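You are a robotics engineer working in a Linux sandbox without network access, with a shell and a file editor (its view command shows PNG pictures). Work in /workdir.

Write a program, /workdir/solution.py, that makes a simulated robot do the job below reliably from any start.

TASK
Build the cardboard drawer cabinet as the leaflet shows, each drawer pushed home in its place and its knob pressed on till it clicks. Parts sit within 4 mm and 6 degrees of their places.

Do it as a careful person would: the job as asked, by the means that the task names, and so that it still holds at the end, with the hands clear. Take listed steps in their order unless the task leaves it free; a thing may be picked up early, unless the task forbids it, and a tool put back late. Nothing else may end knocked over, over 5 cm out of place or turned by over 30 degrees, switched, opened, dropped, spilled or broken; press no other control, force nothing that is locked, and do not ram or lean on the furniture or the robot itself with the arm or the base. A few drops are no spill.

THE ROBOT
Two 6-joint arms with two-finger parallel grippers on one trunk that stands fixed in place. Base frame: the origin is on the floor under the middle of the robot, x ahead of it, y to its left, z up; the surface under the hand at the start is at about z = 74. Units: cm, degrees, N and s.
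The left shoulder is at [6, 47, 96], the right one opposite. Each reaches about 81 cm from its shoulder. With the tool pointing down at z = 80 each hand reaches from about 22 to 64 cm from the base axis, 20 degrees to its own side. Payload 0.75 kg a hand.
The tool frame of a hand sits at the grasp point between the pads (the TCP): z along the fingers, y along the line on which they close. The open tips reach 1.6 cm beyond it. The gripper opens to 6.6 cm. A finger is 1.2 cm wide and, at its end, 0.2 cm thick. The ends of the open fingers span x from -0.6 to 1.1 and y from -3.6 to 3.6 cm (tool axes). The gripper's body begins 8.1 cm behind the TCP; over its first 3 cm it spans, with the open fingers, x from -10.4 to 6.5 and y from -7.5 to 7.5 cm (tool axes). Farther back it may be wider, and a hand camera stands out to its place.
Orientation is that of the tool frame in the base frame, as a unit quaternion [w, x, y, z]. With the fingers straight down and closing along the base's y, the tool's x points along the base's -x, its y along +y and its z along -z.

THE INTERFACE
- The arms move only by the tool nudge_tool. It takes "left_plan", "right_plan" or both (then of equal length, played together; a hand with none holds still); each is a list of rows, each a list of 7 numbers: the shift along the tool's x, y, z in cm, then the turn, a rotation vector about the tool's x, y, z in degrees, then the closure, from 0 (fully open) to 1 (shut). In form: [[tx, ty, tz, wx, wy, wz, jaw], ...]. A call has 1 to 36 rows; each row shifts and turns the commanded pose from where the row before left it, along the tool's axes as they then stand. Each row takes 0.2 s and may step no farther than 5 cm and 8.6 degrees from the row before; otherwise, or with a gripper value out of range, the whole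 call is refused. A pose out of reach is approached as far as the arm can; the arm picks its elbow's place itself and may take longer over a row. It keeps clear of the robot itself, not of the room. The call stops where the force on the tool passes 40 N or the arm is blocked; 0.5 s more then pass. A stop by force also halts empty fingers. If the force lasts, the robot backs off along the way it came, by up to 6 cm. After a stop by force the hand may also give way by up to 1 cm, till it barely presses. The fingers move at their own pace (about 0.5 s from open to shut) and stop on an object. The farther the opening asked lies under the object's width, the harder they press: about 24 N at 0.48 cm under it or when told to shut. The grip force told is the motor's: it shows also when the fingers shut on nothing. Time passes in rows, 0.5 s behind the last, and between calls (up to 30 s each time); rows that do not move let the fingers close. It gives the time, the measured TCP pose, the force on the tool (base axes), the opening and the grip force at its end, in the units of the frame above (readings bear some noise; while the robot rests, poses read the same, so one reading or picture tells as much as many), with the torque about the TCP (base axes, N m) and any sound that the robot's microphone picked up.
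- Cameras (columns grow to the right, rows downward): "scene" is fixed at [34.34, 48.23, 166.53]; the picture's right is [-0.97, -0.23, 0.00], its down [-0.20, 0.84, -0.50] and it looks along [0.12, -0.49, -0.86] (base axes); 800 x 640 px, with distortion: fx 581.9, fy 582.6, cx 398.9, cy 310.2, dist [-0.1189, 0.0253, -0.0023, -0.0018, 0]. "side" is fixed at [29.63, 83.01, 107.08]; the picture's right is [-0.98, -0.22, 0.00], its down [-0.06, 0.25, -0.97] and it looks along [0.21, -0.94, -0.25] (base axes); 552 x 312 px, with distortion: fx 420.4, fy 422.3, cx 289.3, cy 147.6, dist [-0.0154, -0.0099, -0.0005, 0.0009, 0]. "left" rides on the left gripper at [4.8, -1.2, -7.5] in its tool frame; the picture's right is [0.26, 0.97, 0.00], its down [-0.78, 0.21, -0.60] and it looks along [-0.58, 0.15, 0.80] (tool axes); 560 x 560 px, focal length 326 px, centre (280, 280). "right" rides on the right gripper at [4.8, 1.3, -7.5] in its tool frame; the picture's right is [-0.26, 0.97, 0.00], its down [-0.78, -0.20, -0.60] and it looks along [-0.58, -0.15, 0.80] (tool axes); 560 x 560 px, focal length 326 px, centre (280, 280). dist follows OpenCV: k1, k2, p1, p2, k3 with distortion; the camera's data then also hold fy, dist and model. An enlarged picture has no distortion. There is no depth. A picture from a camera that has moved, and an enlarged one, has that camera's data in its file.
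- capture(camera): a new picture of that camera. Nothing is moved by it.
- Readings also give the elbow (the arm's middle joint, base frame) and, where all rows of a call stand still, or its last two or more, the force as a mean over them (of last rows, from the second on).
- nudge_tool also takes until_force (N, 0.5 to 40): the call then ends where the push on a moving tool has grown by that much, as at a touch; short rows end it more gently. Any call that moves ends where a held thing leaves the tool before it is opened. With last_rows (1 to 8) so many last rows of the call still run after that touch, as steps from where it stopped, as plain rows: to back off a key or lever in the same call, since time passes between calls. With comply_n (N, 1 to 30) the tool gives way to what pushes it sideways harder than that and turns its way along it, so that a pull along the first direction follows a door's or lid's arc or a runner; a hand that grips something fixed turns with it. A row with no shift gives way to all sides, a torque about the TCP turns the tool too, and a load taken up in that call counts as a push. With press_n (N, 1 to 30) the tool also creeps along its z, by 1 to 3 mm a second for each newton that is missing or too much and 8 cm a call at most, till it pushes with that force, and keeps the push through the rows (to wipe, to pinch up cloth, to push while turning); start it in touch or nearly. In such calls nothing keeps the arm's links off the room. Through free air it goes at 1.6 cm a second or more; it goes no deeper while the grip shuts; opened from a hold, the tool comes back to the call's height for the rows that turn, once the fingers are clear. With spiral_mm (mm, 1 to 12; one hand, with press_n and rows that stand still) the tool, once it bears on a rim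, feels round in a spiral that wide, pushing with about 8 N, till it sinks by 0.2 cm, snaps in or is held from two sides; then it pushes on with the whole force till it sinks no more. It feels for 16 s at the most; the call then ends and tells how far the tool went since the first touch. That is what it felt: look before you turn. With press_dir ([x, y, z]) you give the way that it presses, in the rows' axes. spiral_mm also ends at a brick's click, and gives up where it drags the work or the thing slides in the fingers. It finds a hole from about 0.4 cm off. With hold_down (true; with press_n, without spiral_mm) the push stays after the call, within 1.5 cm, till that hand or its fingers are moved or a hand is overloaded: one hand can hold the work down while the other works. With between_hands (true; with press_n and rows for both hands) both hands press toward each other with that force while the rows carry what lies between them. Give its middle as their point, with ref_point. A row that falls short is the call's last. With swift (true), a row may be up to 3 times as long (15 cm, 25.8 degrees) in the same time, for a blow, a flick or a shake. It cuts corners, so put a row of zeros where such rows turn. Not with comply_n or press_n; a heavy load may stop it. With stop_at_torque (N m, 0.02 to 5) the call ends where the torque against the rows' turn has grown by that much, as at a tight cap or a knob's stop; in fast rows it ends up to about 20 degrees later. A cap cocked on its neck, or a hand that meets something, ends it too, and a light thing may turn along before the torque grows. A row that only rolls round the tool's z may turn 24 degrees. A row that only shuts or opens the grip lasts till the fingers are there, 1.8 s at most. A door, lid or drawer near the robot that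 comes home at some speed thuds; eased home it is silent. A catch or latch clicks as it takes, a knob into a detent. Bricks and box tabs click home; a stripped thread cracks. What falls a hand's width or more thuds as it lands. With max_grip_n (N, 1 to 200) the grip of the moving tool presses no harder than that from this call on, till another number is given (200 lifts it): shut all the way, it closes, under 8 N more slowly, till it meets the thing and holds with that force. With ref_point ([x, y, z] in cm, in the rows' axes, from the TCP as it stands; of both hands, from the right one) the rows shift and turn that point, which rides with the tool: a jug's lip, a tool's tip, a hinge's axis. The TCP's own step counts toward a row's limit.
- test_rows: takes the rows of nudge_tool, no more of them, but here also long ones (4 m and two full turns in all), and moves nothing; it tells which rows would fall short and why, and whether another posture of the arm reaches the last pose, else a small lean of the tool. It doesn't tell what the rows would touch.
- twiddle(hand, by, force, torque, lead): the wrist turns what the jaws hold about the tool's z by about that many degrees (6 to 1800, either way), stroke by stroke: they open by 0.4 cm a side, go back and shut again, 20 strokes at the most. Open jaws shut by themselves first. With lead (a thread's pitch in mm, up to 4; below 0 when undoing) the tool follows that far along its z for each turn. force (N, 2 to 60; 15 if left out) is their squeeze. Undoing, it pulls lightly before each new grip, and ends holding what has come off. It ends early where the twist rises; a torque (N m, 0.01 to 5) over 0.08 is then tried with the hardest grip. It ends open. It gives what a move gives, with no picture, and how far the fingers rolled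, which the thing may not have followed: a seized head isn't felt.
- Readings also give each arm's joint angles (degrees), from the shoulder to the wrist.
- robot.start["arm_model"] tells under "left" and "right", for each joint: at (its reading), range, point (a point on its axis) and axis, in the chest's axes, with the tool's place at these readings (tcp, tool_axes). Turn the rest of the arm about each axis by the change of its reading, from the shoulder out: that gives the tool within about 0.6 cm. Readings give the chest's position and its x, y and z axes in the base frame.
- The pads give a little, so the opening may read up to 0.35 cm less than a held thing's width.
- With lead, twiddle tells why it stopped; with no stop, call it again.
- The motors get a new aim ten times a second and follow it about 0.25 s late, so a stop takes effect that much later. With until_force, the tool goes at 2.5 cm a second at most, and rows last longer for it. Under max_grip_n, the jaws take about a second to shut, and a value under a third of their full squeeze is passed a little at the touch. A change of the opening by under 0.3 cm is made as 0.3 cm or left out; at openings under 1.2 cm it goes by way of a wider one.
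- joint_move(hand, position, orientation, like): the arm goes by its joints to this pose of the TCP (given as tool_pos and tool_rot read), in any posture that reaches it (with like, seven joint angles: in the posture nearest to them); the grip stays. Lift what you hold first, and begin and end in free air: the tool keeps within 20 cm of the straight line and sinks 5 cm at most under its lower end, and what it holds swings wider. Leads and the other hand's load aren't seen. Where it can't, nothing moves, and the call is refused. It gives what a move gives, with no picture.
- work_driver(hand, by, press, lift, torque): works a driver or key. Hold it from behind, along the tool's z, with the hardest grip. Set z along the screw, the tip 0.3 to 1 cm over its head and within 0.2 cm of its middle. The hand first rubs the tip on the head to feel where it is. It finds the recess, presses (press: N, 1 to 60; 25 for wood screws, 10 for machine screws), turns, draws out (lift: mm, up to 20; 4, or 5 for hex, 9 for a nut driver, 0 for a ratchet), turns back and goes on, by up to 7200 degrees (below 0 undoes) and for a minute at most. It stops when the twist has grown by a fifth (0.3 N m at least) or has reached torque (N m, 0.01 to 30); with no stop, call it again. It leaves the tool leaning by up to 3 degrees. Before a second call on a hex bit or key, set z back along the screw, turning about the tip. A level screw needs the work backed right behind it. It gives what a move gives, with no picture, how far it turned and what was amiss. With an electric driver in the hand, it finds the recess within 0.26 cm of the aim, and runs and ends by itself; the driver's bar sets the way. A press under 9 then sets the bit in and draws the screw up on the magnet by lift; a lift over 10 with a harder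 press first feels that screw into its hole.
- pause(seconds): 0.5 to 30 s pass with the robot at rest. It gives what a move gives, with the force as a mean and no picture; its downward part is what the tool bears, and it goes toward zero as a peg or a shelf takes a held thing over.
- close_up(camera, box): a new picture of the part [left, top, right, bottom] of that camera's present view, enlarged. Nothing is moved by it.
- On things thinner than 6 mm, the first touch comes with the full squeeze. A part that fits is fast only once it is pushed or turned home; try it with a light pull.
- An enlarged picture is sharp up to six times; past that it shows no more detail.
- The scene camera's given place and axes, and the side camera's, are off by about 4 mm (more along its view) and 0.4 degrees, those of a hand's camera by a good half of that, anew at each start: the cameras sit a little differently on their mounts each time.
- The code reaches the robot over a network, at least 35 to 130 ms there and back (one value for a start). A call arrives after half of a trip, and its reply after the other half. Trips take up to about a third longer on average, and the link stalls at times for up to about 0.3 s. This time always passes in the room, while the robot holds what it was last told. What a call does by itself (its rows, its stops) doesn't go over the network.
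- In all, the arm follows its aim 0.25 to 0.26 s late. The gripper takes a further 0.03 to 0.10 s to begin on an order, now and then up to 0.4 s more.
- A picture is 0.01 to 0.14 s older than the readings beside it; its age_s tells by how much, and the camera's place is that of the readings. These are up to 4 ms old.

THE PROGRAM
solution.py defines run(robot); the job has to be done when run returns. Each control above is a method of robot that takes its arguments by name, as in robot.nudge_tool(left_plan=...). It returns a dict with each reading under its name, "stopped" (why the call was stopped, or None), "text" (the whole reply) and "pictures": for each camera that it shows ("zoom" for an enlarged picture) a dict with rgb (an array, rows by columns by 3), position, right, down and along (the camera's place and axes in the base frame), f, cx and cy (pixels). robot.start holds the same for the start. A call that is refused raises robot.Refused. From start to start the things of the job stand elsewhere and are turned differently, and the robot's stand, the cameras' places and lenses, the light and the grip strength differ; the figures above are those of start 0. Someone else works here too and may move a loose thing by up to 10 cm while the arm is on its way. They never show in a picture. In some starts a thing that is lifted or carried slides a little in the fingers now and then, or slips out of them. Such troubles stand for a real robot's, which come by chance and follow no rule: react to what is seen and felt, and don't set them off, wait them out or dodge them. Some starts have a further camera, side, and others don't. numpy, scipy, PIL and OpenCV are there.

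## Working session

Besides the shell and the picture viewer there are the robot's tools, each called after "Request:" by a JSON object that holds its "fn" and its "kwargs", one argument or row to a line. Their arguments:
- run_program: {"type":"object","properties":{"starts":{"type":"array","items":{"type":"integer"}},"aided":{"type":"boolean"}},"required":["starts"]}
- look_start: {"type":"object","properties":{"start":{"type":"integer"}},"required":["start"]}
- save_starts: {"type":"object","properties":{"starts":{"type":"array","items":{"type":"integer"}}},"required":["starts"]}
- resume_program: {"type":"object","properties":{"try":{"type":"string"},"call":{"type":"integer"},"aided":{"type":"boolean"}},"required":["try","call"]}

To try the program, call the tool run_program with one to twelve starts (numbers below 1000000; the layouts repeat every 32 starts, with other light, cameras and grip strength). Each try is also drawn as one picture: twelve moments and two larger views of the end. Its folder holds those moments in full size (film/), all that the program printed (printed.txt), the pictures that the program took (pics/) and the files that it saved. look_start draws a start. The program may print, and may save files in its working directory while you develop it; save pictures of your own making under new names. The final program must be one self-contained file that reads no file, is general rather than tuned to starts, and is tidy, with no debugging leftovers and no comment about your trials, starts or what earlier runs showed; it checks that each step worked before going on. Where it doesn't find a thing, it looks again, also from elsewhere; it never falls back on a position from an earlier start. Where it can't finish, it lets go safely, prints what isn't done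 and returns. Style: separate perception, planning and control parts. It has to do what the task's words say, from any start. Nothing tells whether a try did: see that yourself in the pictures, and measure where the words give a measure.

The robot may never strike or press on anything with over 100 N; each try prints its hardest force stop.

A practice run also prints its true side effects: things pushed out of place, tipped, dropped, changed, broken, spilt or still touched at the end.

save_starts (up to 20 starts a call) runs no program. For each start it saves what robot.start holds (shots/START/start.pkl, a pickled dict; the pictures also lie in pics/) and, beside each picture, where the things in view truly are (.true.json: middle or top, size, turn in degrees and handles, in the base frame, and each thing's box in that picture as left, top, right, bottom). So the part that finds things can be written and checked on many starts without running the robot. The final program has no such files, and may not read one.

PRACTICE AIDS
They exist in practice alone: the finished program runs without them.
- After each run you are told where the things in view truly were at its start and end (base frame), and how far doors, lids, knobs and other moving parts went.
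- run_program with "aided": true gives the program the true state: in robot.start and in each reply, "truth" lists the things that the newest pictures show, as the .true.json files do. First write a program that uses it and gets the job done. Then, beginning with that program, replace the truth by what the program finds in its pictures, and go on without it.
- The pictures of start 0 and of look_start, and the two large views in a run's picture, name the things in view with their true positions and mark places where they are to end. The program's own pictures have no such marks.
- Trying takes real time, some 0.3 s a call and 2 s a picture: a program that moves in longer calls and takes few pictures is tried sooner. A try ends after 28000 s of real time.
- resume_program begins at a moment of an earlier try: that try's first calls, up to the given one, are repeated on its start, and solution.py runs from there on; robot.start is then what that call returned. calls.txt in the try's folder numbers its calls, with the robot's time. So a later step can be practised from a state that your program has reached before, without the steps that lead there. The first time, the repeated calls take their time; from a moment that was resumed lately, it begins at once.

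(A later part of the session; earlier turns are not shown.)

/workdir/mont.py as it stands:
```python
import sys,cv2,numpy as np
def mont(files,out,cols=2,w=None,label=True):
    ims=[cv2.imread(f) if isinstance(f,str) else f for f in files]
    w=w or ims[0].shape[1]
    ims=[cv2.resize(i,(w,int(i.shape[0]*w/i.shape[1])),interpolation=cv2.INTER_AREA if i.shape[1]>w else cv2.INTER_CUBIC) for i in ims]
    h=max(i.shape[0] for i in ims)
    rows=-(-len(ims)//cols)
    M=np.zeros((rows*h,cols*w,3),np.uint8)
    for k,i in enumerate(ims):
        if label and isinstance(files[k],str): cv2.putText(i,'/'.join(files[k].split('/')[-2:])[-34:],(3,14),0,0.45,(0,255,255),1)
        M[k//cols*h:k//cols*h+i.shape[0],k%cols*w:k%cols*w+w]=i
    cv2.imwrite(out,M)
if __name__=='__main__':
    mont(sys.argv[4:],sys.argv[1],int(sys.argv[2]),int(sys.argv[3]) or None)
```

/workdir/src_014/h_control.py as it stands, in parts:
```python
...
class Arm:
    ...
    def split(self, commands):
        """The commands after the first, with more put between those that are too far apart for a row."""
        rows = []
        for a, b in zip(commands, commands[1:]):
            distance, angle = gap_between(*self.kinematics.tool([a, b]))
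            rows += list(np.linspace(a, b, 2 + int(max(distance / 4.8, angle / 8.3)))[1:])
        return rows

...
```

```bash
cd /workdir; awk '/^== blue knob/{n++} n==1' runs/036_start25/log.txt > /tmp/s.txt; grep -n "" /tmp/s.txt | sed -n '/call=1007/,/call=1050/p' | grep -v "settle\| back \| deck " | cut -c1-110 | head -42; grep -v "^   #\|settle" /tmp/s.txt | tail -n +41 | sed 's/wall\[[^;]*; //g' | cut -c1-170 | awk 'NR<=60' | grep -v "bear right lead \[-[234]"
```

```text
86:  post_watcher  knob  t=1328 call=1007 real=3336
87:    watcher ['left', 'right'] [46. 15. 98.]
88:   #502 left plinth s0.56 n301 c0.77 ok [-0.27 -0.    0.3 ] [-0.1 -0.1 -1.2]
89:   #503 right plinth s0.39 n197 c0.22 NO [ 0.07 -0.18 -0.06] [-0.2 -0.1 -0.1]
90:   #504 scene plinth s0.27 n291 c0.42 NO [ 0.05 -0.17 -0.01] [-0.1  0.1 -0. ]
91:   #505 side plinth s0.37 n475 c0.71 ok [ 0.06 -0.17 -0.03] [-0.3 -0.1 -0.1]
92:   #505 side plinth s0.37 n478 c0.70 ok [-0.2  -0.16 -0.03] [-0.3 -0.1 -1.3]
93:   #502 left plinth s0.59 n303 c0.78 ok [0.03 0.04 0.22] [0.  0.  0.1]
94:   #503 right plinth s0.35 n187 c0.37 ok [-0.18 -0.33  0.57] [0.9 0.1 0.1]
95:   #504 scene plinth s0.31 n284 c0.42 ok [ 0.04 -0.    0.01] [-0.1  0.1  0. ]
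96:   #505 side plinth s0.40 n443 c0.72 ok [ 0.01  0.01 -0.02] [-0.2 -0.1 -0. ]
97:   #504 scene plinth s0.29 n291 c0.43 NO [-0.23 -0.17 -0.  ] [-0.2  0.1 -1.2]
98:   #502 left plinth s0.57 n301 c0.77 ok [-0.28 -0.    0.32] [-0.1 -0.1 -1.2]
99:   #503 right plinth s0.39 n197 c0.23 NO [ 0.1  -0.18 -0.07] [-0.2 -0.1 -0.1]
100:   #505 side plinth s0.37 n476 c0.71 ok [ 0.09 -0.17 -0.03] [-0.3 -0.1 -0.1]
101:   #504 scene plinth s0.31 n286 c0.42 ok [ 0.04 -0.01  0.  ] [-0.1  0.1  0.1]
105:      surprise 25
111:   #502 left roof s0.50 n98 c0.59 ok [ 0.13  0.09 -0.02] [-0.2  0.2 -0.1]
112:   #504 scene roof s0.72 n108 c0.84 ok [0.12 0.1  0.1 ] [-0.1  0.1 -0. ]
113:      surprise 41
114:   #502 left roof s0.51 n98 c0.58 ok [ 0.25  0.12 -0.07] [-0.1  0.   0. ]
115:   #504 scene roof s0.72 n109 c0.84 ok [0.07 0.06 0.04] [ 0.   0.  -0.2]
116:   #502 left roof s0.52 n97 c0.58 ok [ 0.1  -0.02 -0.07] [-0.1 -0.1  0. ]
117:   #504 scene roof s0.74 n108 c0.84 ok [0.24 0.18 0.04] [ 0.1  0.  -0.2]
118:   #502 left roof s0.52 n98 c0.58 ok [ 0.1  -0.06 -0.11] [-0.1 -0.2  0.2]
119:   #504 scene roof s0.73 n108 c0.84 ok [0.03 0.03 0.01] [ 0.  -0.  -0.1]
120:   #502 left blue drawer s0.32 n45 c0.50 ok [ 0.    0.07 -0.  ] [-0.1 -0.   0.4]
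121:   #503 right blue drawer s0.07 n163 c0.62 NO [-0.34 -0.13 -0.06] [-0.7  0.8  0.8]
122:   #504 scene blue drawer s0.02 n160 c0.74 NO [ 0.08 -0.08 -0.01] [-0.  -0.   0.4]
123:   #505 side blue drawer s0.01 n77 c0.63 NO [-0.    0.09  0.02] [ 0.   0.  -0.1]
124:   #504 scene blue drawer s0.43 n348 c0.64 ok [-0.05 -0.85 -0.02] [ 0.1 -0.1 -1.9]
125:   #502 left blue drawer s0.70 n202 c0.71 ok [-0.05 -0.06 -0.01] [0.1 0.  0.2]
126:   #503 right blue drawer s0.27 n401 c0.00 NO [0.15 0.2  0.07] [ 1.5 -0.5 -0.5]
127:   #505 side blue drawer s0.65 n227 c0.73 ok [-0.01  0.02 -0.04] [-0.3 -0.2 -0.2]
128:   #504 scene blue drawer s0.53 n341 c0.60 ok [0.03 0.01 0.01] [ 0.3 -0.  -0.1]
129:   #503 right blue drawer s0.58 n285 c0.63 ok [ 0.05 -0.63  0.02] [-1.5 -0.9 -2.7]
130:   #504 scene blue drawer s0.14 n262 c0.76 NO [ 0.02 -0.07 -0.01] [-0.1  0.1  0.1]
131:   #502 left blue drawer s0.22 n128 c0.68 NO [-0.02 -0.11 -0.02] [ 0.3 -0.  -0.1]
132:   #505 side blue drawer s0.09 n176 c0.71 NO [-0.   -0.05 -0.03] [ 0.2  0.  -0.1]
133:   #503 right blue drawer s0.58 n279 c0.63 ok [ 0.01 -0.07  0.08] [ 0.2 -0.5 -0.5]
134:   #502 left knob(held) s0.16 n135 c0.35 NO [ 0.04 -0.03 -0.33] [-4.1  2.1 -0. ]
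135:   #503 right knob(held) s0.65 n69 c0.89 ok [0.03 0.04 0.03] [-0.1 -0.5  0.2]
    bear right lead [-1.9 -0.1 -0.2 -0.9  0.1 -0. ] moved [ 0.78 -0.35  0.27] turned [-0.3  0.4  0.1] F [-1.6, 1.0, -4.9]
   t=1411 right   right hand out of reach, approached as far as the arm can: row 2 (row 2: the arm would meet the other arm; short by 0.3 cm and 0.0 degrees)
   t=1412 right   right hand out of reach, approached as far as the arm can: row 1 (row 1: the arm would meet the other arm; short by 1.4 cm and 1.0 degrees)
   t=1413 right   right hand out of reach, approached as far as the arm can: row 1 (row 1: the arm would meet the other arm; short by 1.7 cm and 1.0 degrees)
    bear right lead [-5.6 -0.3 -0.6 -2.8  0.3 -0. ] moved [ 0.81 -0.3   0.43] turned [-0.1  0.5  0.3] F [-3.0, 0.6, -5.8]
    bear right lead [0. 0. 0. 0. 0. 0.] moved [0.03 0.01 0.01] turned [ 0.2 -0.   0.2] F [-4.0, -1.5, -1.3]
    bear left lead [0. 0. 0. 0. 0. 0.] moved [-0.   -0.03  0.06] turned [ 0.1 -0.1 -0.5] F [0.7, 0.6, 1.4]
  post_watcher  knob  t=1418 call=1096 real=3489
    watcher ['left', 'right'] [41. 15. 98.]
      surprise 36
      surprise 47
      surprise 47
   advance from [ 0.03 -0.13  0.44  0.  ] call=1101
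      surprise 33
      surprise 35
      surprise 32
   advanced to [ 0.02 -0.12  0.26  0.  ] turn [ 1.   0.1 -0.1] short 0.13 asked [ 0.   -0.15  0.  ]
    bear left lead [ 0.   1.2  1.  -0.   0.5 -0. ] moved [-0.02  0.02 -0.05] turned [-0. -0. -0.] F [-0.1, 0.3, 12.8]
   t=1438 left   left hand out of reach, approached as far as the arm can: row 3 (row 3: the arm would meet the other arm; short by 0.5 cm and 1.0 degrees)
    bear left lead [-0.   3.   2.5 -0.   1.2 -0. ] moved [-0.03  0.13 -0.11] turned [0.2 0.  0. ] F [4.6, -6.0, 29.0]
   t=1438 right   right hand out of reach, approached as far as the arm can: row 1 (row 1: the arm would meet the other arm; short by 0.6 cm and 1.0 degrees)
    bear right lead [-1.1 -0.  -0.1 -0.5  0.1 -0. ] moved [-0.    0.01  0.  ] turned [ 0.1 -0.   0.1] F [-0.2, 6.3, -2.6]
   t=1439 right   right hand out of reach, approached as far as the arm can: row 1 (row 1: the arm would meet the other arm; short by 0.7 cm and 1.0 degrees)
    bear right lead [-1.9 -0.1 -0.2 -0.9  0.1 -0. ] moved [-0.    0.01  0.01] turned [ 0.1 -0.   0.1] F [-0.6, 5.8, -2.8]
   t=1440 right   right hand out of reach, approached as far as the arm can: row 1 (row 1: the arm would meet the other arm; short by 1.0 cm and 1.0 degrees)
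   t=1441 right   right hand out of reach, approached as far as the arm can: row 1 (row 1: the arm would meet the other arm; short by 1.3 cm and 1.0 degrees)
   t=1442 right   right hand out of reach, approached as far as the arm can: row 1 (row 1: the arm would meet the other arm; short by 1.5 cm and 1.0 degrees)
   t=1442 right   right hand out of reach, approached as far as the arm can: row 1 (row 1: the arm would meet the other arm; short by 1.8 cm and 1.0 degrees)
   t=1443 right   right hand out of reach, approached as far as the arm can: row 1 (row 1: the arm would meet the other arm; short by 2.1 cm and 2.0 degrees)
    bear right lead [-5.7 -0.2 -0.6 -2.7  0.4 -0. ] moved [-0.    0.01  0.04] turned [ 0.1 -0.1  0.1] F [-1.1, 5.1, -3.7]
    bear right lead [0. 0. 0. 0. 0. 0.] moved [ 0.01 -0.02 -0.06] turned [ 0.2  0.1 -0.2] F [0.2, 5.9, 1.2]
    bear left lead [0. 0. 0. 0. 0. 0.] moved [-0.04  0.17  0.02] turned [-0.2  0.5  0.2] F [-2.4, 4.2, 18.9]
  post_watcher  knob  t=1448 call=1121 real=3585
    watcher ['left', 'right'] [41. 15. 98.]
      surprise 52
      surprise 39
      surprise 35
   advance from [ 0.17 -0.23  0.03  0.  ] call=1127
      surprise 29
   advanced to [ 0.04 -0.11 -0.14  0.  ] turn [ 0.6 -0.2  1.2] short 0.12 asked [ 0.   -0.26  0.  ]
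    bear left lead [0.  1.4 1.1 0.  0.6 0. ] moved [-0.52  0.46 -1.97] turned [ 0.4  2.2 -0.1] F [0.0, -0.3, 2.2]
!! SETBACK the hand does not stay on the roof t=1469 call=1136
    bear left lead [0. 0. 0. 0. 0. 0.] moved [-0.2  -0.01 -0.13] turned [ 0.3  0.3 -0.3] F [-1.1, 2.6, -1.1]
  TRUTH plinth [49.6, -7.0, 75.7] -92.0 back[0.  4.9 7.9] y0 t3; deck[ 0.  -0.5  8.1] y-1 t0; blue[-4.7 -1.1  4.6] y-1 t90; green[ 4.7 -1.3  4.6] y0 t90; red[-6.4 -1.1 10
  BELIEF deck[-0.01  0.16 -0.03] back[-0.02  0.65 -0.03] yellow[-0.14 -0.06  0.08] white[-0.12 -0.1   0.11] green[-0.06 -0.17  0.07] red[ 0.   -0.02  0.05] blue[ 0.11 -0.
```

```bash
cd /workdir; awk '($1>=1001 && $1<=1016) || ($1>=1117 && $1<=1126)' runs/036_start25/moves.txt | sed 's/  */ /g; s/\[ /[/g' | cut -c1-190; grep -n "def bear" -B1 -A16 src/h_control.py; grep -c "meet the other arm" runs/036_*/log.txt runs/034_*/log.txt | grep -v ":0"
```

```text
1001 right n 4 q [63.4 49.2 79.8 -65.6 50.8 -65.6] dq [-0. -0. -0. 0. 0. -0.] lead [-2.6 -1.8 -0.1 -0.6 0.2 0. ] at [43.5 -3.5 79.3] F [-5.3, 0.7, -4.0]
1002 right n 4 q [63.4 49.2 79.9 -65.7 50.8 -65.6] dq [0. -0. 0. -0.1 0. 0. ] lead [-3.3 -1.8 -0.2 -0.8 0.3 0. ] at [43.5 -3.5 79.3] F [-5.1, 0.5, -5.0]
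1003 right n 4 q [63.4 49.2 79.9 -65.7 50.9 -65.6] dq [0. -0. -0. -0. 0. -0.] lead [-4. -1.8 -0.3 -1.2 0.3 0. ] at [43.5 -3.5 79.3] F [-5.4, 0.7, -3.7]
1004 right n 4 q [63.4 49.2 79.8 -65.6 50.9 -65.5] dq [0. -0. -0.1 0. -0. 0.1] lead [-4.8 -1.8 -0.3 -1.6 0.3 -0.1] at [43.5 -3.5 79.4] F [-4.6, 2.2, -3.9]
1005 right n 4 q [64.5 49.1 80. -64.2 51.1 -65.2] dq [1.1 -0.1 0.2 1.4 0.3 0.3] lead [-0.6 -0.9 0. -0.8 -0.2 -0.2] at [42.4 -3. 79.1] F [0.7, -6.1, 1.1]
1006 left n 4 q [-50.4 38.8 67.9 3. 43. -1.3] dq [-0. -0.1 0.1 0. -0.6 -0. ] lead [-0.2 -1.3 -0.5 0.4 0.2 -0.5] at [46.2 -0.6 89.8] F [2.8, -3.3, 0.3]
1007 left n 8 q [-50.7 31.2 72.6 2.6 46.5 -0.6] dq [-0.2 -7.6 4.7 -0.4 3.5 0.7] lead [-0.5 -2.1 -0.2 0.3 0.5 -0.3] at [44.4 1.3 94.1] F [6.2, -7.4, -0.7]
1008 left n 11 q [-33.3 49.2 47.7 -32.1 89.3 31.4] dq [17.3 18. -24.9 -34.7 42.8 32. ] lead [-0. -0.6 -0.7 -0.5 0.4 -0. ] at [45.8 8.1 90.7] F [-9.1, 5.4, -1.1]
1015 right n 9 q [69.4 50.1 78.7 -58.7 52.3 -65.4] dq [2.8 1. -1.2 5.5 1.3 -0. ] lead [-2.5 -0.2 -0.3 -0.7 0.3 0.3] at [37.8 -0.6 77.8] F [-2.3, -6.6, 0.8]
1117 right n 4 q [63. 49.2 78.4 -62.8 50.4 -67.2] dq [0. 0. 0. 0. 0. 0.] lead [-0.7 -0.6 -0.4 -0.2 0.1 0.5] at [43.6 -3.2 79.4] F [0.4, 5.8, -3.4]
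1118 right n 4 q [63. 49.2 78.5 -62.8 50.4 -67.2] dq [-0. -0. 0. 0. -0. -0.] lead [-0.7 -0.6 -0.4 -0.2 0.1 0.5] at [43.6 -3.2 79.4] F [-1.1, 5.1, -3.7]
1119 right n 4 q [63. 49.2 78.7 -63.1 50.1 -67. ] dq [-0. -0. 0.3 -0.3 -0.3 0.2] lead [-0.5 0.3 -0.2 0.1 0.2 0.3] at [43.7 -3.2 79.4] F [0.2, 5.9, 1.2]
1120 left n 4 q [-50.2 39.3 66.6 2.8 45.3 -0.6] dq [0. 0. -0.3 0.2 0.9 0.1] lead [-0.2 -1.2 -0.3 -0. -0.8 -0.4] at [46.2 -0.3 89.7] F [-2.4, 4.2, 18.9]
1121 left n 7 q [-50.7 35.3 72. 2.4 49.7 -1. ] dq [-0.4 -4. 5.4 -0.4 4.3 -0.4] lead [0.1 -5.5 -0.6 -0. -1.8 -0.3] at [43.7 2. 89.8] F [6.1, -6.8, -1.2]
1122 left n 7 q [-37.7 36.3 73.1 -25.6 68.6 32.2] dq [13. 1. 1.1 -27.9 19. 33.1] lead [0.2 -4.4 -1.2 -2. -1.1 1.3] at [42.4 8.8 88.4] F [2.8, -2.0, 0.1]
175-
176:    def bear(self, q, torques):
177-        """Commands the joints so far beyond q that they exert these torques if the arm is held there."""
178-        self.sense = np.clip(torques / 5, -1, 1)
179-        goal = self.kinematics.tool(q + self.friction.lead(self.sense) + torques / STIFFNESS)
180-        self.send([blend(self.aim, goal, share) for share in (1 / 3, 2 / 3, 1, 1)])
181-
182-    def grip(self, opening, **options):
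183-        self.closure = float(np.clip(1 - opening / FULL_OPENING, 0, 1))
184-        self.send([self.aim], **options)
runs/036_start25/log.txt:11
runs/036_start47/log.txt:1
runs/036_start48/log.txt:1
runs/034_start9/log.txt:2
```

```bash
cd /workdir; sed -n 1,135p src/h_control.py
```

```text
from g2_site import *  # dev

# =============================================================================
# Control, part 1: driving one arm along joint paths
# =============================================================================

ROW_SHIFT, ROW_TURN, ROW_JOINT = 4.4, 7.6 * DEG, 11 * DEG
ROW_UNITS = np.array([1, 1, 1, DEG, DEG, DEG])
STIFFNESS = np.array([70, 265, 200, 30, 110, 10]) * 100  # of the joints, in N cm a radian
MOST_LEAD, LEAST_BEND = 6 * DEG, 2.5 * DEG
LEAST_STRETCH = 24.0  # with the wrist nearer to the waist's axis, the joints' lag says little of their friction


def read_pose(reply, side):
    w, x, y, z = reply[side + "_tool_rot"]
    return pose(reply[side + "_tool_pos"], Rotation.from_quat([x, y, z, w]).as_matrix())


def gauge(point=FINGERTIP, span=6.0, along=(0, 0, 0)):
    """Weighs a step of the tool by how far it moves a point and what lies within the span round it; a shift along a direction counts less."""
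    weights = np.diag([1, 1, 1, span, span, span])
    weights[:3, :3] -= 0.65 * np.outer(along, along)
    return weights @ step_map(shift(*point))


class Friction:
    """Learns for each joint how far its command has to lead it: a bias, plus a gap in the direction of travel."""

    def __init__(self):
        self.state = np.array([[0, -0.3, 0.1, 0, -0.2, 0], [0.1, 0.7, 0.4, 0.2, 0.25, 0.35]]).T * DEG
        self.doubt = np.array([np.diag([0.3, 0.12]) ** 2 * DEG**2] * 6)

    def lead(self, sense):
        return self.state[:, 0] + sense * self.state[:, 1]

    def travel(self, angle):
        self.doubt[:, 0, 0] += min(0.012 * angle, 0.4 * DEG) ** 2 + (0.02 * DEG) ** 2
        self.doubt[:, 1, 1] += min(0.002 * angle, 0.05 * DEG) ** 2

    def upset(self):
        """Allows for a change of load."""
        self.doubt[:, 0, 0] += (0.4 * DEG) ** 2

    def learn(self, joint, sense, lead):
        h = np.array([1, sense])
        gain = self.doubt[joint] @ h / (h @ self.doubt[joint] @ h + (0.03 * DEG) ** 2)
        self.state[joint] += gain * (lead - h @ self.state[joint])
        self.state[joint] = np.clip(self.state[joint], (-2.2 * DEG, 0.02 * DEG), (2.2 * DEG, 1.1 * DEG))
        self.doubt[joint] -= np.outer(gain, h @ self.doubt[joint])


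class Link:
    """Passes calls on to the robot, keeps the arms' readings up to date, and counts the snaps that the microphone picks up."""

    def __init__(self, robot):
        self.robot, self.snaps, self.read_at = robot, 0, time.process_time()
        self.arms = {side: Arm(self, side) for side in ("left", "right")}

    def call(self, control, **arguments):
        reply = getattr(self.robot, control)(**arguments)
        self.snaps += any("heard" in line and ("snap" in line or "click" in line) for line in reply.get("text", "").splitlines())
        if "left_tool_pos" in reply:
            self.read_at = time.process_time()
            for arm in self.arms.values():
                arm.take(reply)
        return reply

    def refresh(self):
        """Takes new readings if the last are some seconds old, for the arms creep at rest."""
        if abs(time.process_time() - self.read_at) > 1.5:
            self.call("pause", seconds=0.5)


class Arm:
    """One arm. Joint angles here are those that the motors read."""

    def __init__(self, link, side):
        self.link, self.side = link, side
        self.kinematics = Kinematics(side, link.robot.start)
        self.friction = Friction()
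        self.closure, self.stopped, self.fell_short, self.adrift = 0.0, None, False, False
        self.take(link.robot.start)
        self.aim, self.sense = self.read, np.zeros(6)

    def take(self, reply):
        self.read, self.posture = read_pose(reply, self.side), reply[self.side + "_joint angles"]
        self.q = self.kinematics.refine(self.kinematics.from_reading(self.posture), self.read, reply[self.side + "_elbow"])
        self.opening = reply[self.side + "_opening"]

    def order(self, control, **arguments):
        reply = self.link.call(control, **arguments)
        self.stopped, self.fell_short = reply.get("stopped"), "out of reach" in reply.get("text", "")

    def send(self, poses, **options):
        """Commands the poses, each in as few rows as it takes. After a stop or a row out of reach, the robot has changed its aim."""
        rows = []
        for T in poses:
            distance, angle = gap_between(self.aim, T)
            way = [blend(self.aim, T, share) for share in np.linspace(0, 1, 2 + int(max(distance / 4.9, angle / 8.4)))]
            rows += [[*map(float, step_between(A, B) / ROW_UNITS), float(self.closure)] for A, B in itertools.pairwise(way)]
            self.aim = T
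        for first in range(0, len(rows), 36):
            self.order("nudge_tool", **{self.side + "_plan": rows[first : first + 36]}, **options)
            if self.stopped or self.fell_short:
                self.aim = self.read if self.stopped else self.kinematics.tool(self.q + self.friction.lead(self.sense))
                self.adrift = not self.stopped
                break

    def realign(self):
        """Tells the robot outright where to aim, since rows only say how that changes."""
        x, y, z, w = Rotation.from_matrix(self.aim[:3, :3]).as_quat().tolist()
        with contextlib.suppress(self.link.robot.Refused):
            self.order("joint_move", hand=self.side, position=self.aim[:3, 3].tolist(), orientation=[w, x, y, z], like=list(self.posture))
            self.adrift = False

    def timed(self, path, pace):
        """Points on a joint path, one a row, that start and end gently; pace is the share of the top speed."""
        fine = [path[:1]] + [np.linspace(a, b, 2 + int(np.abs(b - a).max() / DEG))[1:] for a, b in zip(path, path[1:])]
        fine = np.concatenate(fine)
        poses = self.kinematics.tool(fine)
        steps = step_between(poses[:-1], poses[1:])
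        effort = np.max([np.linalg.norm(steps[:, :3], axis=1) / ROW_SHIFT, np.linalg.norm(steps[:, 3:], axis=1) / ROW_TURN, np.abs(np.diff(fine, axis=0)).max(1) / ROW_JOINT], axis=0)
        clock = np.concatenate([[0], np.cumsum(effort / pace + 1e-9)])
        speeds = np.ones(1)
        while speeds.sum() < clock[-1]:
            rows = np.arange(len(speeds) + 1)
            speeds = np.minimum(1, 0.4 * (1 + np.minimum(rows, rows[::-1])))
        marks = np.cumsum(speeds) / speeds.sum() * clock[-1]
        return np.column_stack([np.interp(marks, clock, joint) for joint in fine.T])

    def follow(self, path, pace=1.0, free=True, **options):
        """Goes through the joint angles of the path. No row has a straight wrist, for that leaves its rolls open.
        In free air the arm's lag teaches the friction model."""
        before = self.q
        points = self.timed(np.array([before, *path]), 0.9 * pace)
```

```bash
cd /workdir; awk '/^== .* knob/{n++} n>=2 && n<=3' runs/036_start47/log.txt | grep -v "^   #\|settle\|route\|surprise\|BELIEF" | sed 's/wall\[[^;]*; //g; s/turned \[[^]]*\]//' | cut -c1-165 | grep -A40 -m1 "^== red knob" | tail -36;  grep -B12 -A3 "meet the other" runs/036_start48/log.txt | grep "bear\|meet" | sed 's/turned \[[^]]*\]//' | cut -c1-150
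```

```text
 fit knob red knob  t=1501 call=1159 real=3594
  post_watcher  knob  t=1506 call=1160 real=3601
    watcher ['left', 'right'] [36. 18. 90.]
   advance from [-0.12 -0.51  0.13  0.  ] call=1192
   advanced to [-0.04 -0.64  0.09  0.  ] turn [0.2 2.  0.1] short 0.67 asked [-0.12 -0.36  0.13]
    bear left lead [ 0.   0.8  0.6 -0.1  0.2 -0. ] moved [ 0.01  0.01 -0.06]  F [3.7, -5.2, 13.0]
    bear left lead [-0.   2.1  1.6 -0.2  0.4 -0.1] moved [-0.29  0.21 -0.38]  F [2.5, -3.4, 22.1]
    bear right lead [-1.2 -0.  -0.1  0.1 -0.1  0. ] moved [ 0.66 -0.55 -0.  ]  F [-0.7, 1.9, -5.3]
    bear right lead [-2.  -0.  -0.1  0.1 -0.1  0. ] moved [ 0.68 -0.55  0.1 ]  F [-2.1, 2.6, -5.0]
    bear right lead [-2.8 -0.1 -0.2  0.1 -0.2  0. ] moved [ 0.76 -0.56  0.2 ]  F [-4.3, 1.3, -3.9]
    bear right lead [-3.6 -0.1 -0.2  0.2 -0.2  0. ] moved [ 0.82 -0.59  0.25]  F [-5.4, 2.4, -4.7]
    bear right lead [-4.4 -0.1 -0.3  0.2 -0.3  0. ] moved [ 0.89 -0.59  0.34]  F [-6.2, 2.0, -5.0]
    bear right lead [-5.2 -0.1 -0.3  0.2 -0.3  0. ] moved [ 0.98 -0.63  0.43]  F [-6.6, 6.2, -5.6]
    bear right lead [-5.7 -0.1 -0.4  0.2 -0.3  0. ] moved [ 1.02 -0.66  0.48]  F [-9.1, 3.9, -5.7]
    bear right lead [0. 0. 0. 0. 0. 0.] moved [-0.07  0.05  0.02]  F [0.0, 1.2, -1.8]
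    bear left lead [0. 0. 0. 0. 0. 0.] moved [-0.02 -0.07  0.07]  F [0.1, -1.0, 0.5]
  post_watcher  knob  t=1577 call=1212 real=3793
    watcher ['left', 'right'] [ 30.  -3. 105.]
   advance from [0.75 0.02 1.12 0.  ] call=1217
   advanced to [0.12 0.13 0.09 0.  ] turn [ 0.1 -1.2  0.3] short -0.11 asked [ 0.  -0.1  0. ]
    bear left lead [-0.   1.2  0.9 -0.1  0.2 -0. ] moved [-0.05  0.27 -0.6 ]  F [1.7, -2.5, 10.2]
    bear left lead [-0.   2.9  2.2 -0.2  0.6 -0.1] moved [-0.11  0.55 -0.78]  F [-2.4, 3.5, 21.5]
    bear right lead [-1.2 -0.  -0.1  0.1 -0.1  0. ] moved [ 0.12 -0.14  0.08]  F [-1.9, 1.4, -3.8]
    bear right lead [-2.  -0.  -0.1  0.1 -0.1  0. ] moved [ 0.22 -0.12  0.22]  F [-3.3, 2.0, -4.0]
    bear right lead [-2.9 -0.1 -0.2  0.1 -0.1  0. ] moved [ 0.27 -0.14  0.27]  F [-6.2, -0.6, -4.0]
    bear right lead [-3.7 -0.1 -0.2  0.2 -0.2  0. ] moved [ 0.33 -0.13  0.31]  F [-5.8, 4.5, -5.1]
    bear right lead [-4.5 -0.1 -0.3  0.2 -0.2  0. ] moved [ 0.37 -0.14  0.36]  F [-6.8, 4.0, -5.3]
    bear right lead [-5.3 -0.1 -0.3  0.2 -0.3  0. ] moved [ 0.39 -0.18  0.41]  F [-9.4, 3.9, -4.3]
    bear right lead [-5.8 -0.1 -0.4  0.2 -0.3  0. ] moved [ 0.43 -0.19  0.45]  F [-11.9, -0.9, -3.9]
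   t=1617 right   heard: crack
    bear right lead [0. 0. 0. 0. 0. 0.] moved [-0.12  0.03 -0.03]  F [-1.8, -2.6, 0.6]
    bear left lead [0. 0. 0. 0. 0. 0.] moved [ 0.12 -0.03  0.16]  F [5.0, -6.1, 2.1]
  post_watcher  knob  t=1620 call=1237 real=3941
    watcher ['left', 'right'] [43. 18. 95.]
!! SETBACK the knob is not to be seen in the right hand t=1632 call=1247
  TRUTH plinth [51.3, -2.7, 75.7] -91.0 back[-0.3  4.8  8.2] y0 t3; deck[-0.5 -0.4  8.1] y0 t4; roof[-1.   0.4 15.1] y-1 t4; blue[-4.9 -1.2  4.5] y-1 t90; green[ 4.9
   t=1313 right   right hand out of reach, approached as far as the arm can: row 15 (row 15: the arm would meet the other arm; short by 3.8 cm and 5.0
```

```bash
cd /workdir; grep "^==\|TRUTH" runs/036_start47/log.txt | python3 -c "
import sys,re
name=''
for l in sys.stdin:
    if l.startswith('=='): name=l.split(' t=')[0][3:]; continue
    items=l.split(';')
    w=[re.sub(r'.*wall','',i).strip() for i in items if re.search(r'wall\[ *-(9|1\d)\.\d? +\S+ +4\.\d',i)]
    d=[i.strip() for i in items if 'deck' in i or 'roof' in i]
    print(name,'|',w,d)
" | tail -n +4 | cut -c1-170 | awk 'NR<=6 || /knob|roof/' | head -14; awk '/^== .* knob/{n++} n>=1 && n<=2' runs/036_start47/log.txt | grep "bear\|heard\|^==" | sed 's/turned \[[^]]*\]//' | cut -c1-150
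```

```text
lower wall 1 | ['[-9.6 -0.5  4.8] y0 t0'] []
lower wall 2 | ['[-9.6 -0.5  4.8] y0 t0'] []
lower wall 3 | ['[-9.6 -0.5  4.8] y0 t0'] []
deck | ['[-9.6 -0.5  4.8] y0 t0'] ['deck[ 0.  -0.8  8.1] y0 t0']
upper wall 1 | ['[-9.6 -0.5  4.8] y0 t0'] ['deck[ 0.  -0.8  8.1] y0 t0']
upper wall 2 | ['[-9.6 -0.5  4.8] y0 t0'] ['deck[ 0.  -0.9  8.1] y0 t0']
roof | ['[-9.6 -0.5  4.8] y0 t0'] ['deck[ 0.  -0.8  8.1] y0 t0', 'roof[-0.2  0.1 14.8] y0 t0']
blue drawer | ['[-9.6 -0.5  4.8] y0 t0'] ['deck[ 0.  -0.8  8.1] y0 t0', 'roof[-0.2  0.1 14.8] y0 t0']
push blue drawer home | ['[-9.6 -0.5  4.8] y0 t0'] ['deck[ 0.  -0.8  8.1] y0 t0', 'roof[-0.2  0.1 14.8] y0 t0']
push blue drawer home | ['[-9.6 -0.5  4.8] y0 t0'] ['deck[ 0.  -0.8  8.1] y0 t0', 'roof[-0.2  0.1 14.8] y0 t0']
push blue drawer home | ['[-9.6 -0.4  4.8] y0 t0'] ['deck[ 0.  -0.8  8.1] y0 t0', 'roof[-0.2  0.2 14.8] y0 t0']
green drawer | ['[-9.6 -0.4  4.8] y0 t0'] ['deck[ 0.  -0.8  8.1] y0 t0', 'roof[-0.2  0.2 14.8] y0 t0']
push green drawer home | ['[-9.6 -0.4  4.8] y0 t0'] ['deck[ 0.  -0.8  8.1] y0 t0', 'roof[-0.2  0.2 14.8] y0 t0']
red drawer | ['[-9.6 -0.4  4.8] y0 t0'] ['deck[ 0.  -0.8  8.1] y0 t0', 'roof[-0.2  0.2 14.8] y0 t0']
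== blue knob t=1238 call=952 real=2968
    bear left lead [-0.   0.8  0.6 -0.   0.2 -0. ] moved [-0.01  0.06 -0.01]  F [1.7, -2.2, 14.5]
    bear left lead [-0.   2.   1.6 -0.   0.5 -0. ] moved [-0.13  0.27 -0.07]  F [-0.5, -0.2, 24.2]
    bear right lead [-1.2 -0.  -0.1 -0.7  0.   0. ] moved [ 0.18 -0.08  0.09]  F [-3.7, -2.2, -4.2]
    bear right lead [-2.  -0.1 -0.2 -1.1  0.1  0. ] moved [ 0.23 -0.04  0.19]  F [-5.1, 2.0, -4.9]
   t=1302 right   right hand out of reach, approached as far as the arm can: row 3 (row 3: the arm would meet the other arm; short by 0.3 cm and 0.0 d
    bear right lead [-2.9 -0.1 -0.2 -1.5  0.1  0. ] moved [ 0.34 -0.06  0.28]  F [-6.1, -0.6, -5.1]
    bear right lead [0. 0. 0. 0. 0. 0.] moved [0.01 0.   0.01]  F [-5.6, 0.5, -1.3]
    bear left lead [0. 0. 0. 0. 0. 0.] moved [ 0.08 -0.02  0.09]  F [5.7, -5.8, 3.5]
== green knob t=1310 call=1008 real=3183
    bear left lead [0.  0.9 0.7 0.7 0.3 0. ] moved [-0.02  0.01 -0.04]  F [3.4, -3.2, 10.7]
    bear left lead [0.  2.3 1.8 1.7 0.8 0.1] moved [-0.15 -0.03 -0.14]  F [4.5, -5.7, 23.8]
    bear right lead [-1.  -0.  -0.1 -0.6  0.  -0. ] moved [ 0.16 -0.1   0.07]  F [-1.2, 2.9, -6.3]
    bear right lead [-1.6 -0.1 -0.2 -1.   0.  -0. ] moved [ 0.21 -0.09  0.14]  F [-2.1, 5.2, -6.5]
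   t=1428 right   heard: snap
    bear right lead [-2.2 -0.1 -0.2 -1.4  0.  -0. ] moved [ 0.33 -0.1   0.15]  F [-6.2, 2.1, -5.7]
    bear right lead [0. 0. 0. 0. 0. 0.] moved [-0.05  0.02 -0.01]  F [-1.4, -2.9, -0.7]
    bear left lead [0. 0. 0. 0. 0. 0.] moved [0.2  0.08 0.22]  F [6.4, -6.1, 2.2]
== straighten cabinet t=1436 call=1110 real=3467
    bear right lead [0. 0. 0. 0. 0. 0.] moved [-0.14 -0.02  0.02]  F [6.6, 5.3, 1.9]
```

```bash
cd /workdir; ls runs/036_start47/pics | awk -F_ '{print $1}' | sed -n '1,3p;$p' | tr '\n' ' '; grep -n "call=1159\|call=1212" -A12 runs/036_start47/log.txt | grep -o "#[0-9]* [a-z]*" | sort -u | tr '\n' ' '; grep "^== deck" -A200 runs/036_start47/log.txt | sed '/^== upper wall 1/q' | grep "advance\|built\|TRUTH\|route" | cut -c1-330
```

```text
000 000 000 999 #558 left #559 right #560 scene #561 side #571 right #572 scene #573 side   route pick r w1.49 tilt15 c0.3 | fit r w1.49 tilt15 c0.1 0.3s
  route fit r w1.49 tilt15 c0.1 0.1s
   advance from [-0.01 -0.01  1.15  0.  ] call=299
   advanced to [-0.03 -0.04  0.15  0.  ] turn [-0.2  0.3 -0.3] short 0.23 asked [ 0.   -0.03  0.15]
   advance from [-0.03 -0.04  0.15  0.  ] call=303
   advanced to [-0.11 -0.07 -0.01  0.  ] turn [ 0.1 -0.   0.1] short -0.00 asked [ 0.   -0.03 -0.12]
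    built at [-0.01 -0.04  7.6 ]
  TRUTH plinth [50.0, -1.8, 75.7] -90.0 wall[ 9.6 -0.4  4.8] y0 t180; wall[-0.1 -0.5  4.8] y0 t0; wall[-9.6 -0.5  4.8] y0 t0; back[-0.1  4.5  7.9] y0 t0; deck[ 0.  -0.8  8.1] y0 t0
```

```bash
cd /workdir; grep "^==\|TRUTH" runs/036_start47/log.txt | grep -A1 "knob\|straighten" | grep -v "^--" | head -8 | sed 's/wall\[[^]]* 1[01]\.[0-9]\] y-\?[0-9]* t[0-9]*; //g; s/ y0 t0//g; s/; \(green\|yellow\|white\|red\)[^;]*//g' | cut -c1-300; P=$(ls runs/036_start47/pics/*.png | grep -v /000_ | sort -t/ -k4 -n); f() { echo "$P" | sed -n "$1p"; }; python mont.py v/m.png 3 520 $(f 558) $(f 560) $(f 561) $(f 571) $(f 572) $(f 573)
```

```text
== blue knob t=1238 call=952 real=2968
  TRUTH plinth [51.3, -2.7, 75.7] -91.0 wall[10.4 -0.3 11. ] y0 t178; wall[ 9.9 -0.3  4.8] y0 t172; wall[ 0.3 -0.3  4.8] y0 t7; wall[-9.8 -0.3  4.8] y0 t2; back[-0.1  4.6  7.9] y0 t1; deck[ 0.7 -0.5  8.4] y0 t2; roof[ 1.   0.3 15.1] y0 t2; blue[-4.8 -1.2  4.6] y0 t90
== green knob t=1310 call=1008 real=3183
  TRUTH plinth [51.3, -2.7, 75.7] -91.0 wall[10.4 -0.2 11. ] y0 t178; wall[ 9.9 -0.3  4.8] y0 t173; wall[ 0.2 -0.3  4.9] y0 t7; wall[-9.8 -0.4  4.8] y0 t3; back[-0.1  4.6  7.9] y0 t1; deck[ 0.7 -0.5  8.4] y0 t2; roof[ 0.9  0.3 15.1] y0 t2; blue[-4.8 -1.1  4.6] y0 t90
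== straighten cabinet t=1436 call=1110 real=3467
  TRUTH plinth [51.3, -2.7, 75.7] -91.0 wall[ 9.8 -0.3 11. ] y1 t178; wall[ 9.6 -0.3  4.8] y0 t178; wall[ 0.  -0.4  4.8]; wall[-9.9 -0.5  4.8] y0 t7; back[-0.1  4.5  7.9]; deck[ 0.1 -0.7  8.4] y0 t2; roof[ 0.3 -0.1 15.1] y1 t2; blue[-4.8 -1.1  4.6] y0 t90
== red knob t=1485 call=1150 real=3577
  TRUTH plinth [51.3, -2.7, 75.7] -91.0 wall[ 9.6 -0.5  4.8] y0 t180; wall[-0.2 -0.3  4.8] y0 t4; wall[-10.7  -0.3   5.1] y0 t24; back[-0.3  4.8  8.2] y0 t3; deck[-0.5 -0.4  8.1] y0 t4; roof[-1.   0.4 15.1] y-1 t4; blue[-4.9 -1.2  4.5] y-1 t90
```

View /workdir/v/m.png

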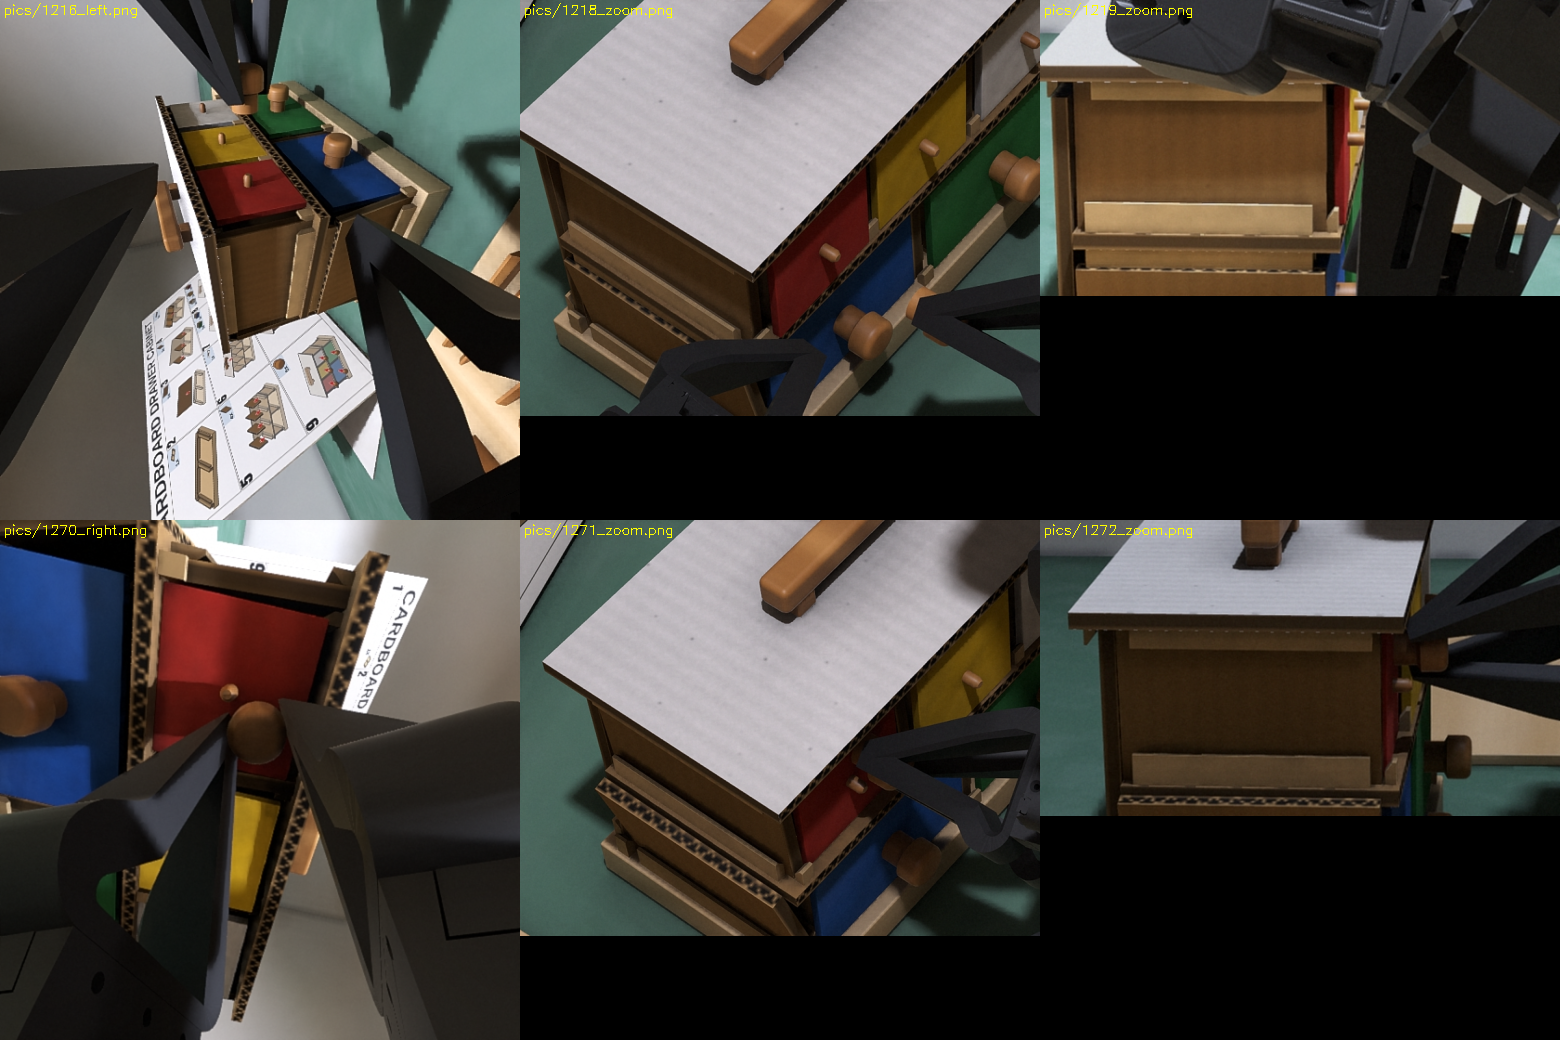

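```bash
cd /workdir; awk '($1>=995 && $1<=1004)' runs/036_start47/moves.txt | sed 's/  */ /g; s/\[ /[/g' | cut -c1-190; awk '/^== white drawer/{n++} n==1' runs/036_start52/log.txt | grep -v "^   #\|settle\|surprise\|BELIEF" | sed 's/wall\[[^;]*; //g; s/ y0 t0//g' | cut -c1-250
```

```text
995 left n 7 q [-47.5 40.5 60.5 3.7 63.6 2.1] dq [-0. 0.2 1.6 -0.2 -1.9 0.6] lead [0.1 0.5 0.9 0.4 -0.3 -0.2] at [46.6 4.4 90. ] F [2.5, -4.3, 10.5]
996 left n 4 q [-47.5 40.3 60.7 3.7 63.5 2.2] dq [0. -0.1 0.2 0. -0.1 0.1] lead [-0. 1.1 1.3 0.1 -0.1 -0.1] at [46.6 4.5 90. ] F [1.7, -2.2, 14.5]
997 left n 4 q [-47.4 40. 61.3 3.6 63.5 2.3] dq [0.1 -0.3 0.6 -0.1 -0. 0.1] lead [-0.1 2.6 1.7 0.1 0.2 -0.2] at [46.4 4.7 90. ] F [-0.5, -0.2, 24.2]
998 right n 4 q [65.1 55.3 64. -52.6 51.9 -85.1] dq [-0.2 -0. -0.2 0.1 0.1 -0.6] lead [-1.1 -1.6 -0.5 -0.7 -0.1 0.4] at [42.7 2.5 79.2] F [-3.7, -2.2, -4.2]
999 right n 4 q [65.1 55.3 64. -52.9 51.9 -84.3] dq [0. -0. -0. -0.3 -0.1 0.8] lead [-1.9 -1.6 -0.5 -0.9 0. -0.3] at [42.8 2.5 79.2] F [-5.1, 2.0, -4.9]
1000 right n 4 q [65.1 55.2 63.9 -53.1 51.9 -84.8] dq [-0. -0. -0. -0.2 0.1 -0.4] lead [-0.1 -1.6 -0.5 0.1 -0. -0.2] at [42.9 2.5 79.3] F [-6.1, -0.6, -5.1]
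1001 right n 4 q [65.1 55.2 63.9 -53.1 51.9 -84.6] dq [-0. -0. 0. -0. -0. 0.2] lead [0.1 -0.7 0. 0.2 -0.1 -0.4] at [42.9 2.5 79.3] F [-5.6, 0.5, -1.3]
1002 left n 4 q [-47.4 40. 61.3 3.9 63.4 2.3] dq [-0. -0.1 0. 0.3 -0.2 -0. ] lead [0. -0.6 0.5 -0.2 -0.3 0. ] at [46.6 4.7 90.1] F [5.7, -5.8, 3.5]
1003 left n 7 q [-47.4 35.9 59.5 3.8 70.1 1.8] dq [-0. -4. -1.8 -0.1 6.7 -0.5] lead [-0.2 -1.9 0.2 0.2 -0.7 -0.2] at [45.7 5.6 94.7] F [-0.1, -0.6, -3.6]
1004 right n 1 q [63.1 55.2 63.9 -53.7 52. -84.7] dq [-0.6 -0. 0. -0.1 -0. -0.3] lead [2. -0.6 0. 0.8 -0.2 -0.3] at [44.7 1.2 79.5] F [-2.2, -2.4, 0.3]
== white drawer t=1005 call=807 real=2375
 clear_way white drawer white drawer t=1005 call=807 real=2375
  route pick r w0.48 tilt11 c0.4 | fit r w0.48 tilt77 c0.7 0.5s
 pick white drawer  t=1005 call=807 real=2376
  close_on right white drawer  t=1020 call=813 real=2407
    shut 0.36 of 0.48 off [-0.11  0.    0.04]
  route fit r w0.48 tilt76 c0.7 0.3s
 fit white drawer white drawer  t=1022 call=816 real=2418
  post_watcher  white drawer  t=1029 call=817 real=2434
    watcher ['left', 'right'] [ 39.   7. 102.]
   advance from [ 0.03 -8.46  0.27  0.  ] call=836
   advanced to [ 0.08 -7.65  0.24  0.  ] turn [-0.1 -0.1 -0.2] short 4.87 asked [ 0.   -7.5   0.25]
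   advance from [ 0.08 -7.65  0.24  0.  ] call=840
   advanced to [ 0.13 -6.73  0.11  0.  ] turn [-1.2  0.7 -1.3] short 4.04 asked [ 0.   -6.6   0.25]
   advance from [-0.02 -8.47  0.27  0.  ] call=858
   advanced to [-0.11 -7.52  0.31  0.  ] turn [-0.   0.4  0.1] short 4.73 asked [ 0.   -7.5   0.25]
   advance from [-0.11 -7.52  0.31  0.  ] call=862
   advanced to [ 0.08 -6.74  0.1   0.  ] turn [-2.   1.2 -0.6] short 4.05 asked [ 0.   -6.6   0.25]
   advance from [ 0.08 -6.74  0.1   0.  ] call=866
   advanced to [ 0.22 -5.3   0.18  0.  ] turn [-1.7  1.7 -0.8] short 2.60 asked [ 0.   -5.3   0.25]
   advance from [ 0.22 -5.3   0.18  0.  ] call=870
   advanced to [-0.01 -2.91  0.08  0.  ] turn [-0.8 -0.3 -0.9] short 0.18 asked [ 0.   -2.8   0.18]
  inspect white drawer white drawer   t=1085 call=876 real=2685
!! SETBACK the white drawer does not sit in its place t=1085 call=880
  TRUTH plinth [48.0, -2.8, 75.7] -100.0 back[-0.1  4.6  7.9] y0 t1; deck[ 0.  -0.6  8.1] y1 t0; roof[-0.1  0.6 14.8] y1 t0; blue[-4.7 -1.1  4.6] y0 t90; green[ 4.9 -1.3  4.6] y1 t90; red[-6.3 -1.1 10.8] y0 t90; yellow[-0.  -1.1 10.8] y2 t90; white[ 
== straighten cabinet t=1085 call=880 real=2695
 straighten roof t=1085 call=880 real=2695
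  post_watcher  roof  t=1098 call=882 real=2710
    watcher ['left', 'right'] [ 39.  13. 109.]
  close_on right roof  t=1111 call=893 real=2731
    shut 1.32 of 1.34 off [ 0.07  0.   -0.08]
   advance from [-0.1   0.61  0.01  0.  ] call=896
   advanced to [ 0.12 -0.09  0.05  0.  ] turn [-0.  -0.2  0.1] short 0.09 asked [ 0.   -0.05  0.12]
    bear right lead [0. 0. 0. 0. 0. 0.] moved [-0.08  0.04  0.19] turned [-0.2 -0.2 -0. ] F [-3.9, -3.9, -1.5]
  inspect roof roof   t=1119 call=903 real=2763
    built at [ 0.07 -0.14 13.78]
  TRUTH plinth [48.0, -2.8, 75.7] -100.0 back[0.  4.5 7.9]; deck[ 0.  -0.7  8.1]; roof[ 0.  -0.1 14.8]; blue[-4.7 -1.1  4.6] y0 t90; green[ 4.9 -1.3  4.6] y1 t90; red[-6.4 -1.2 10.8] y0 t90; yellow[ 0.  -1.2 10.8] y0 t90; white[ 6.4 -3.6 10. ] y0 t90
```

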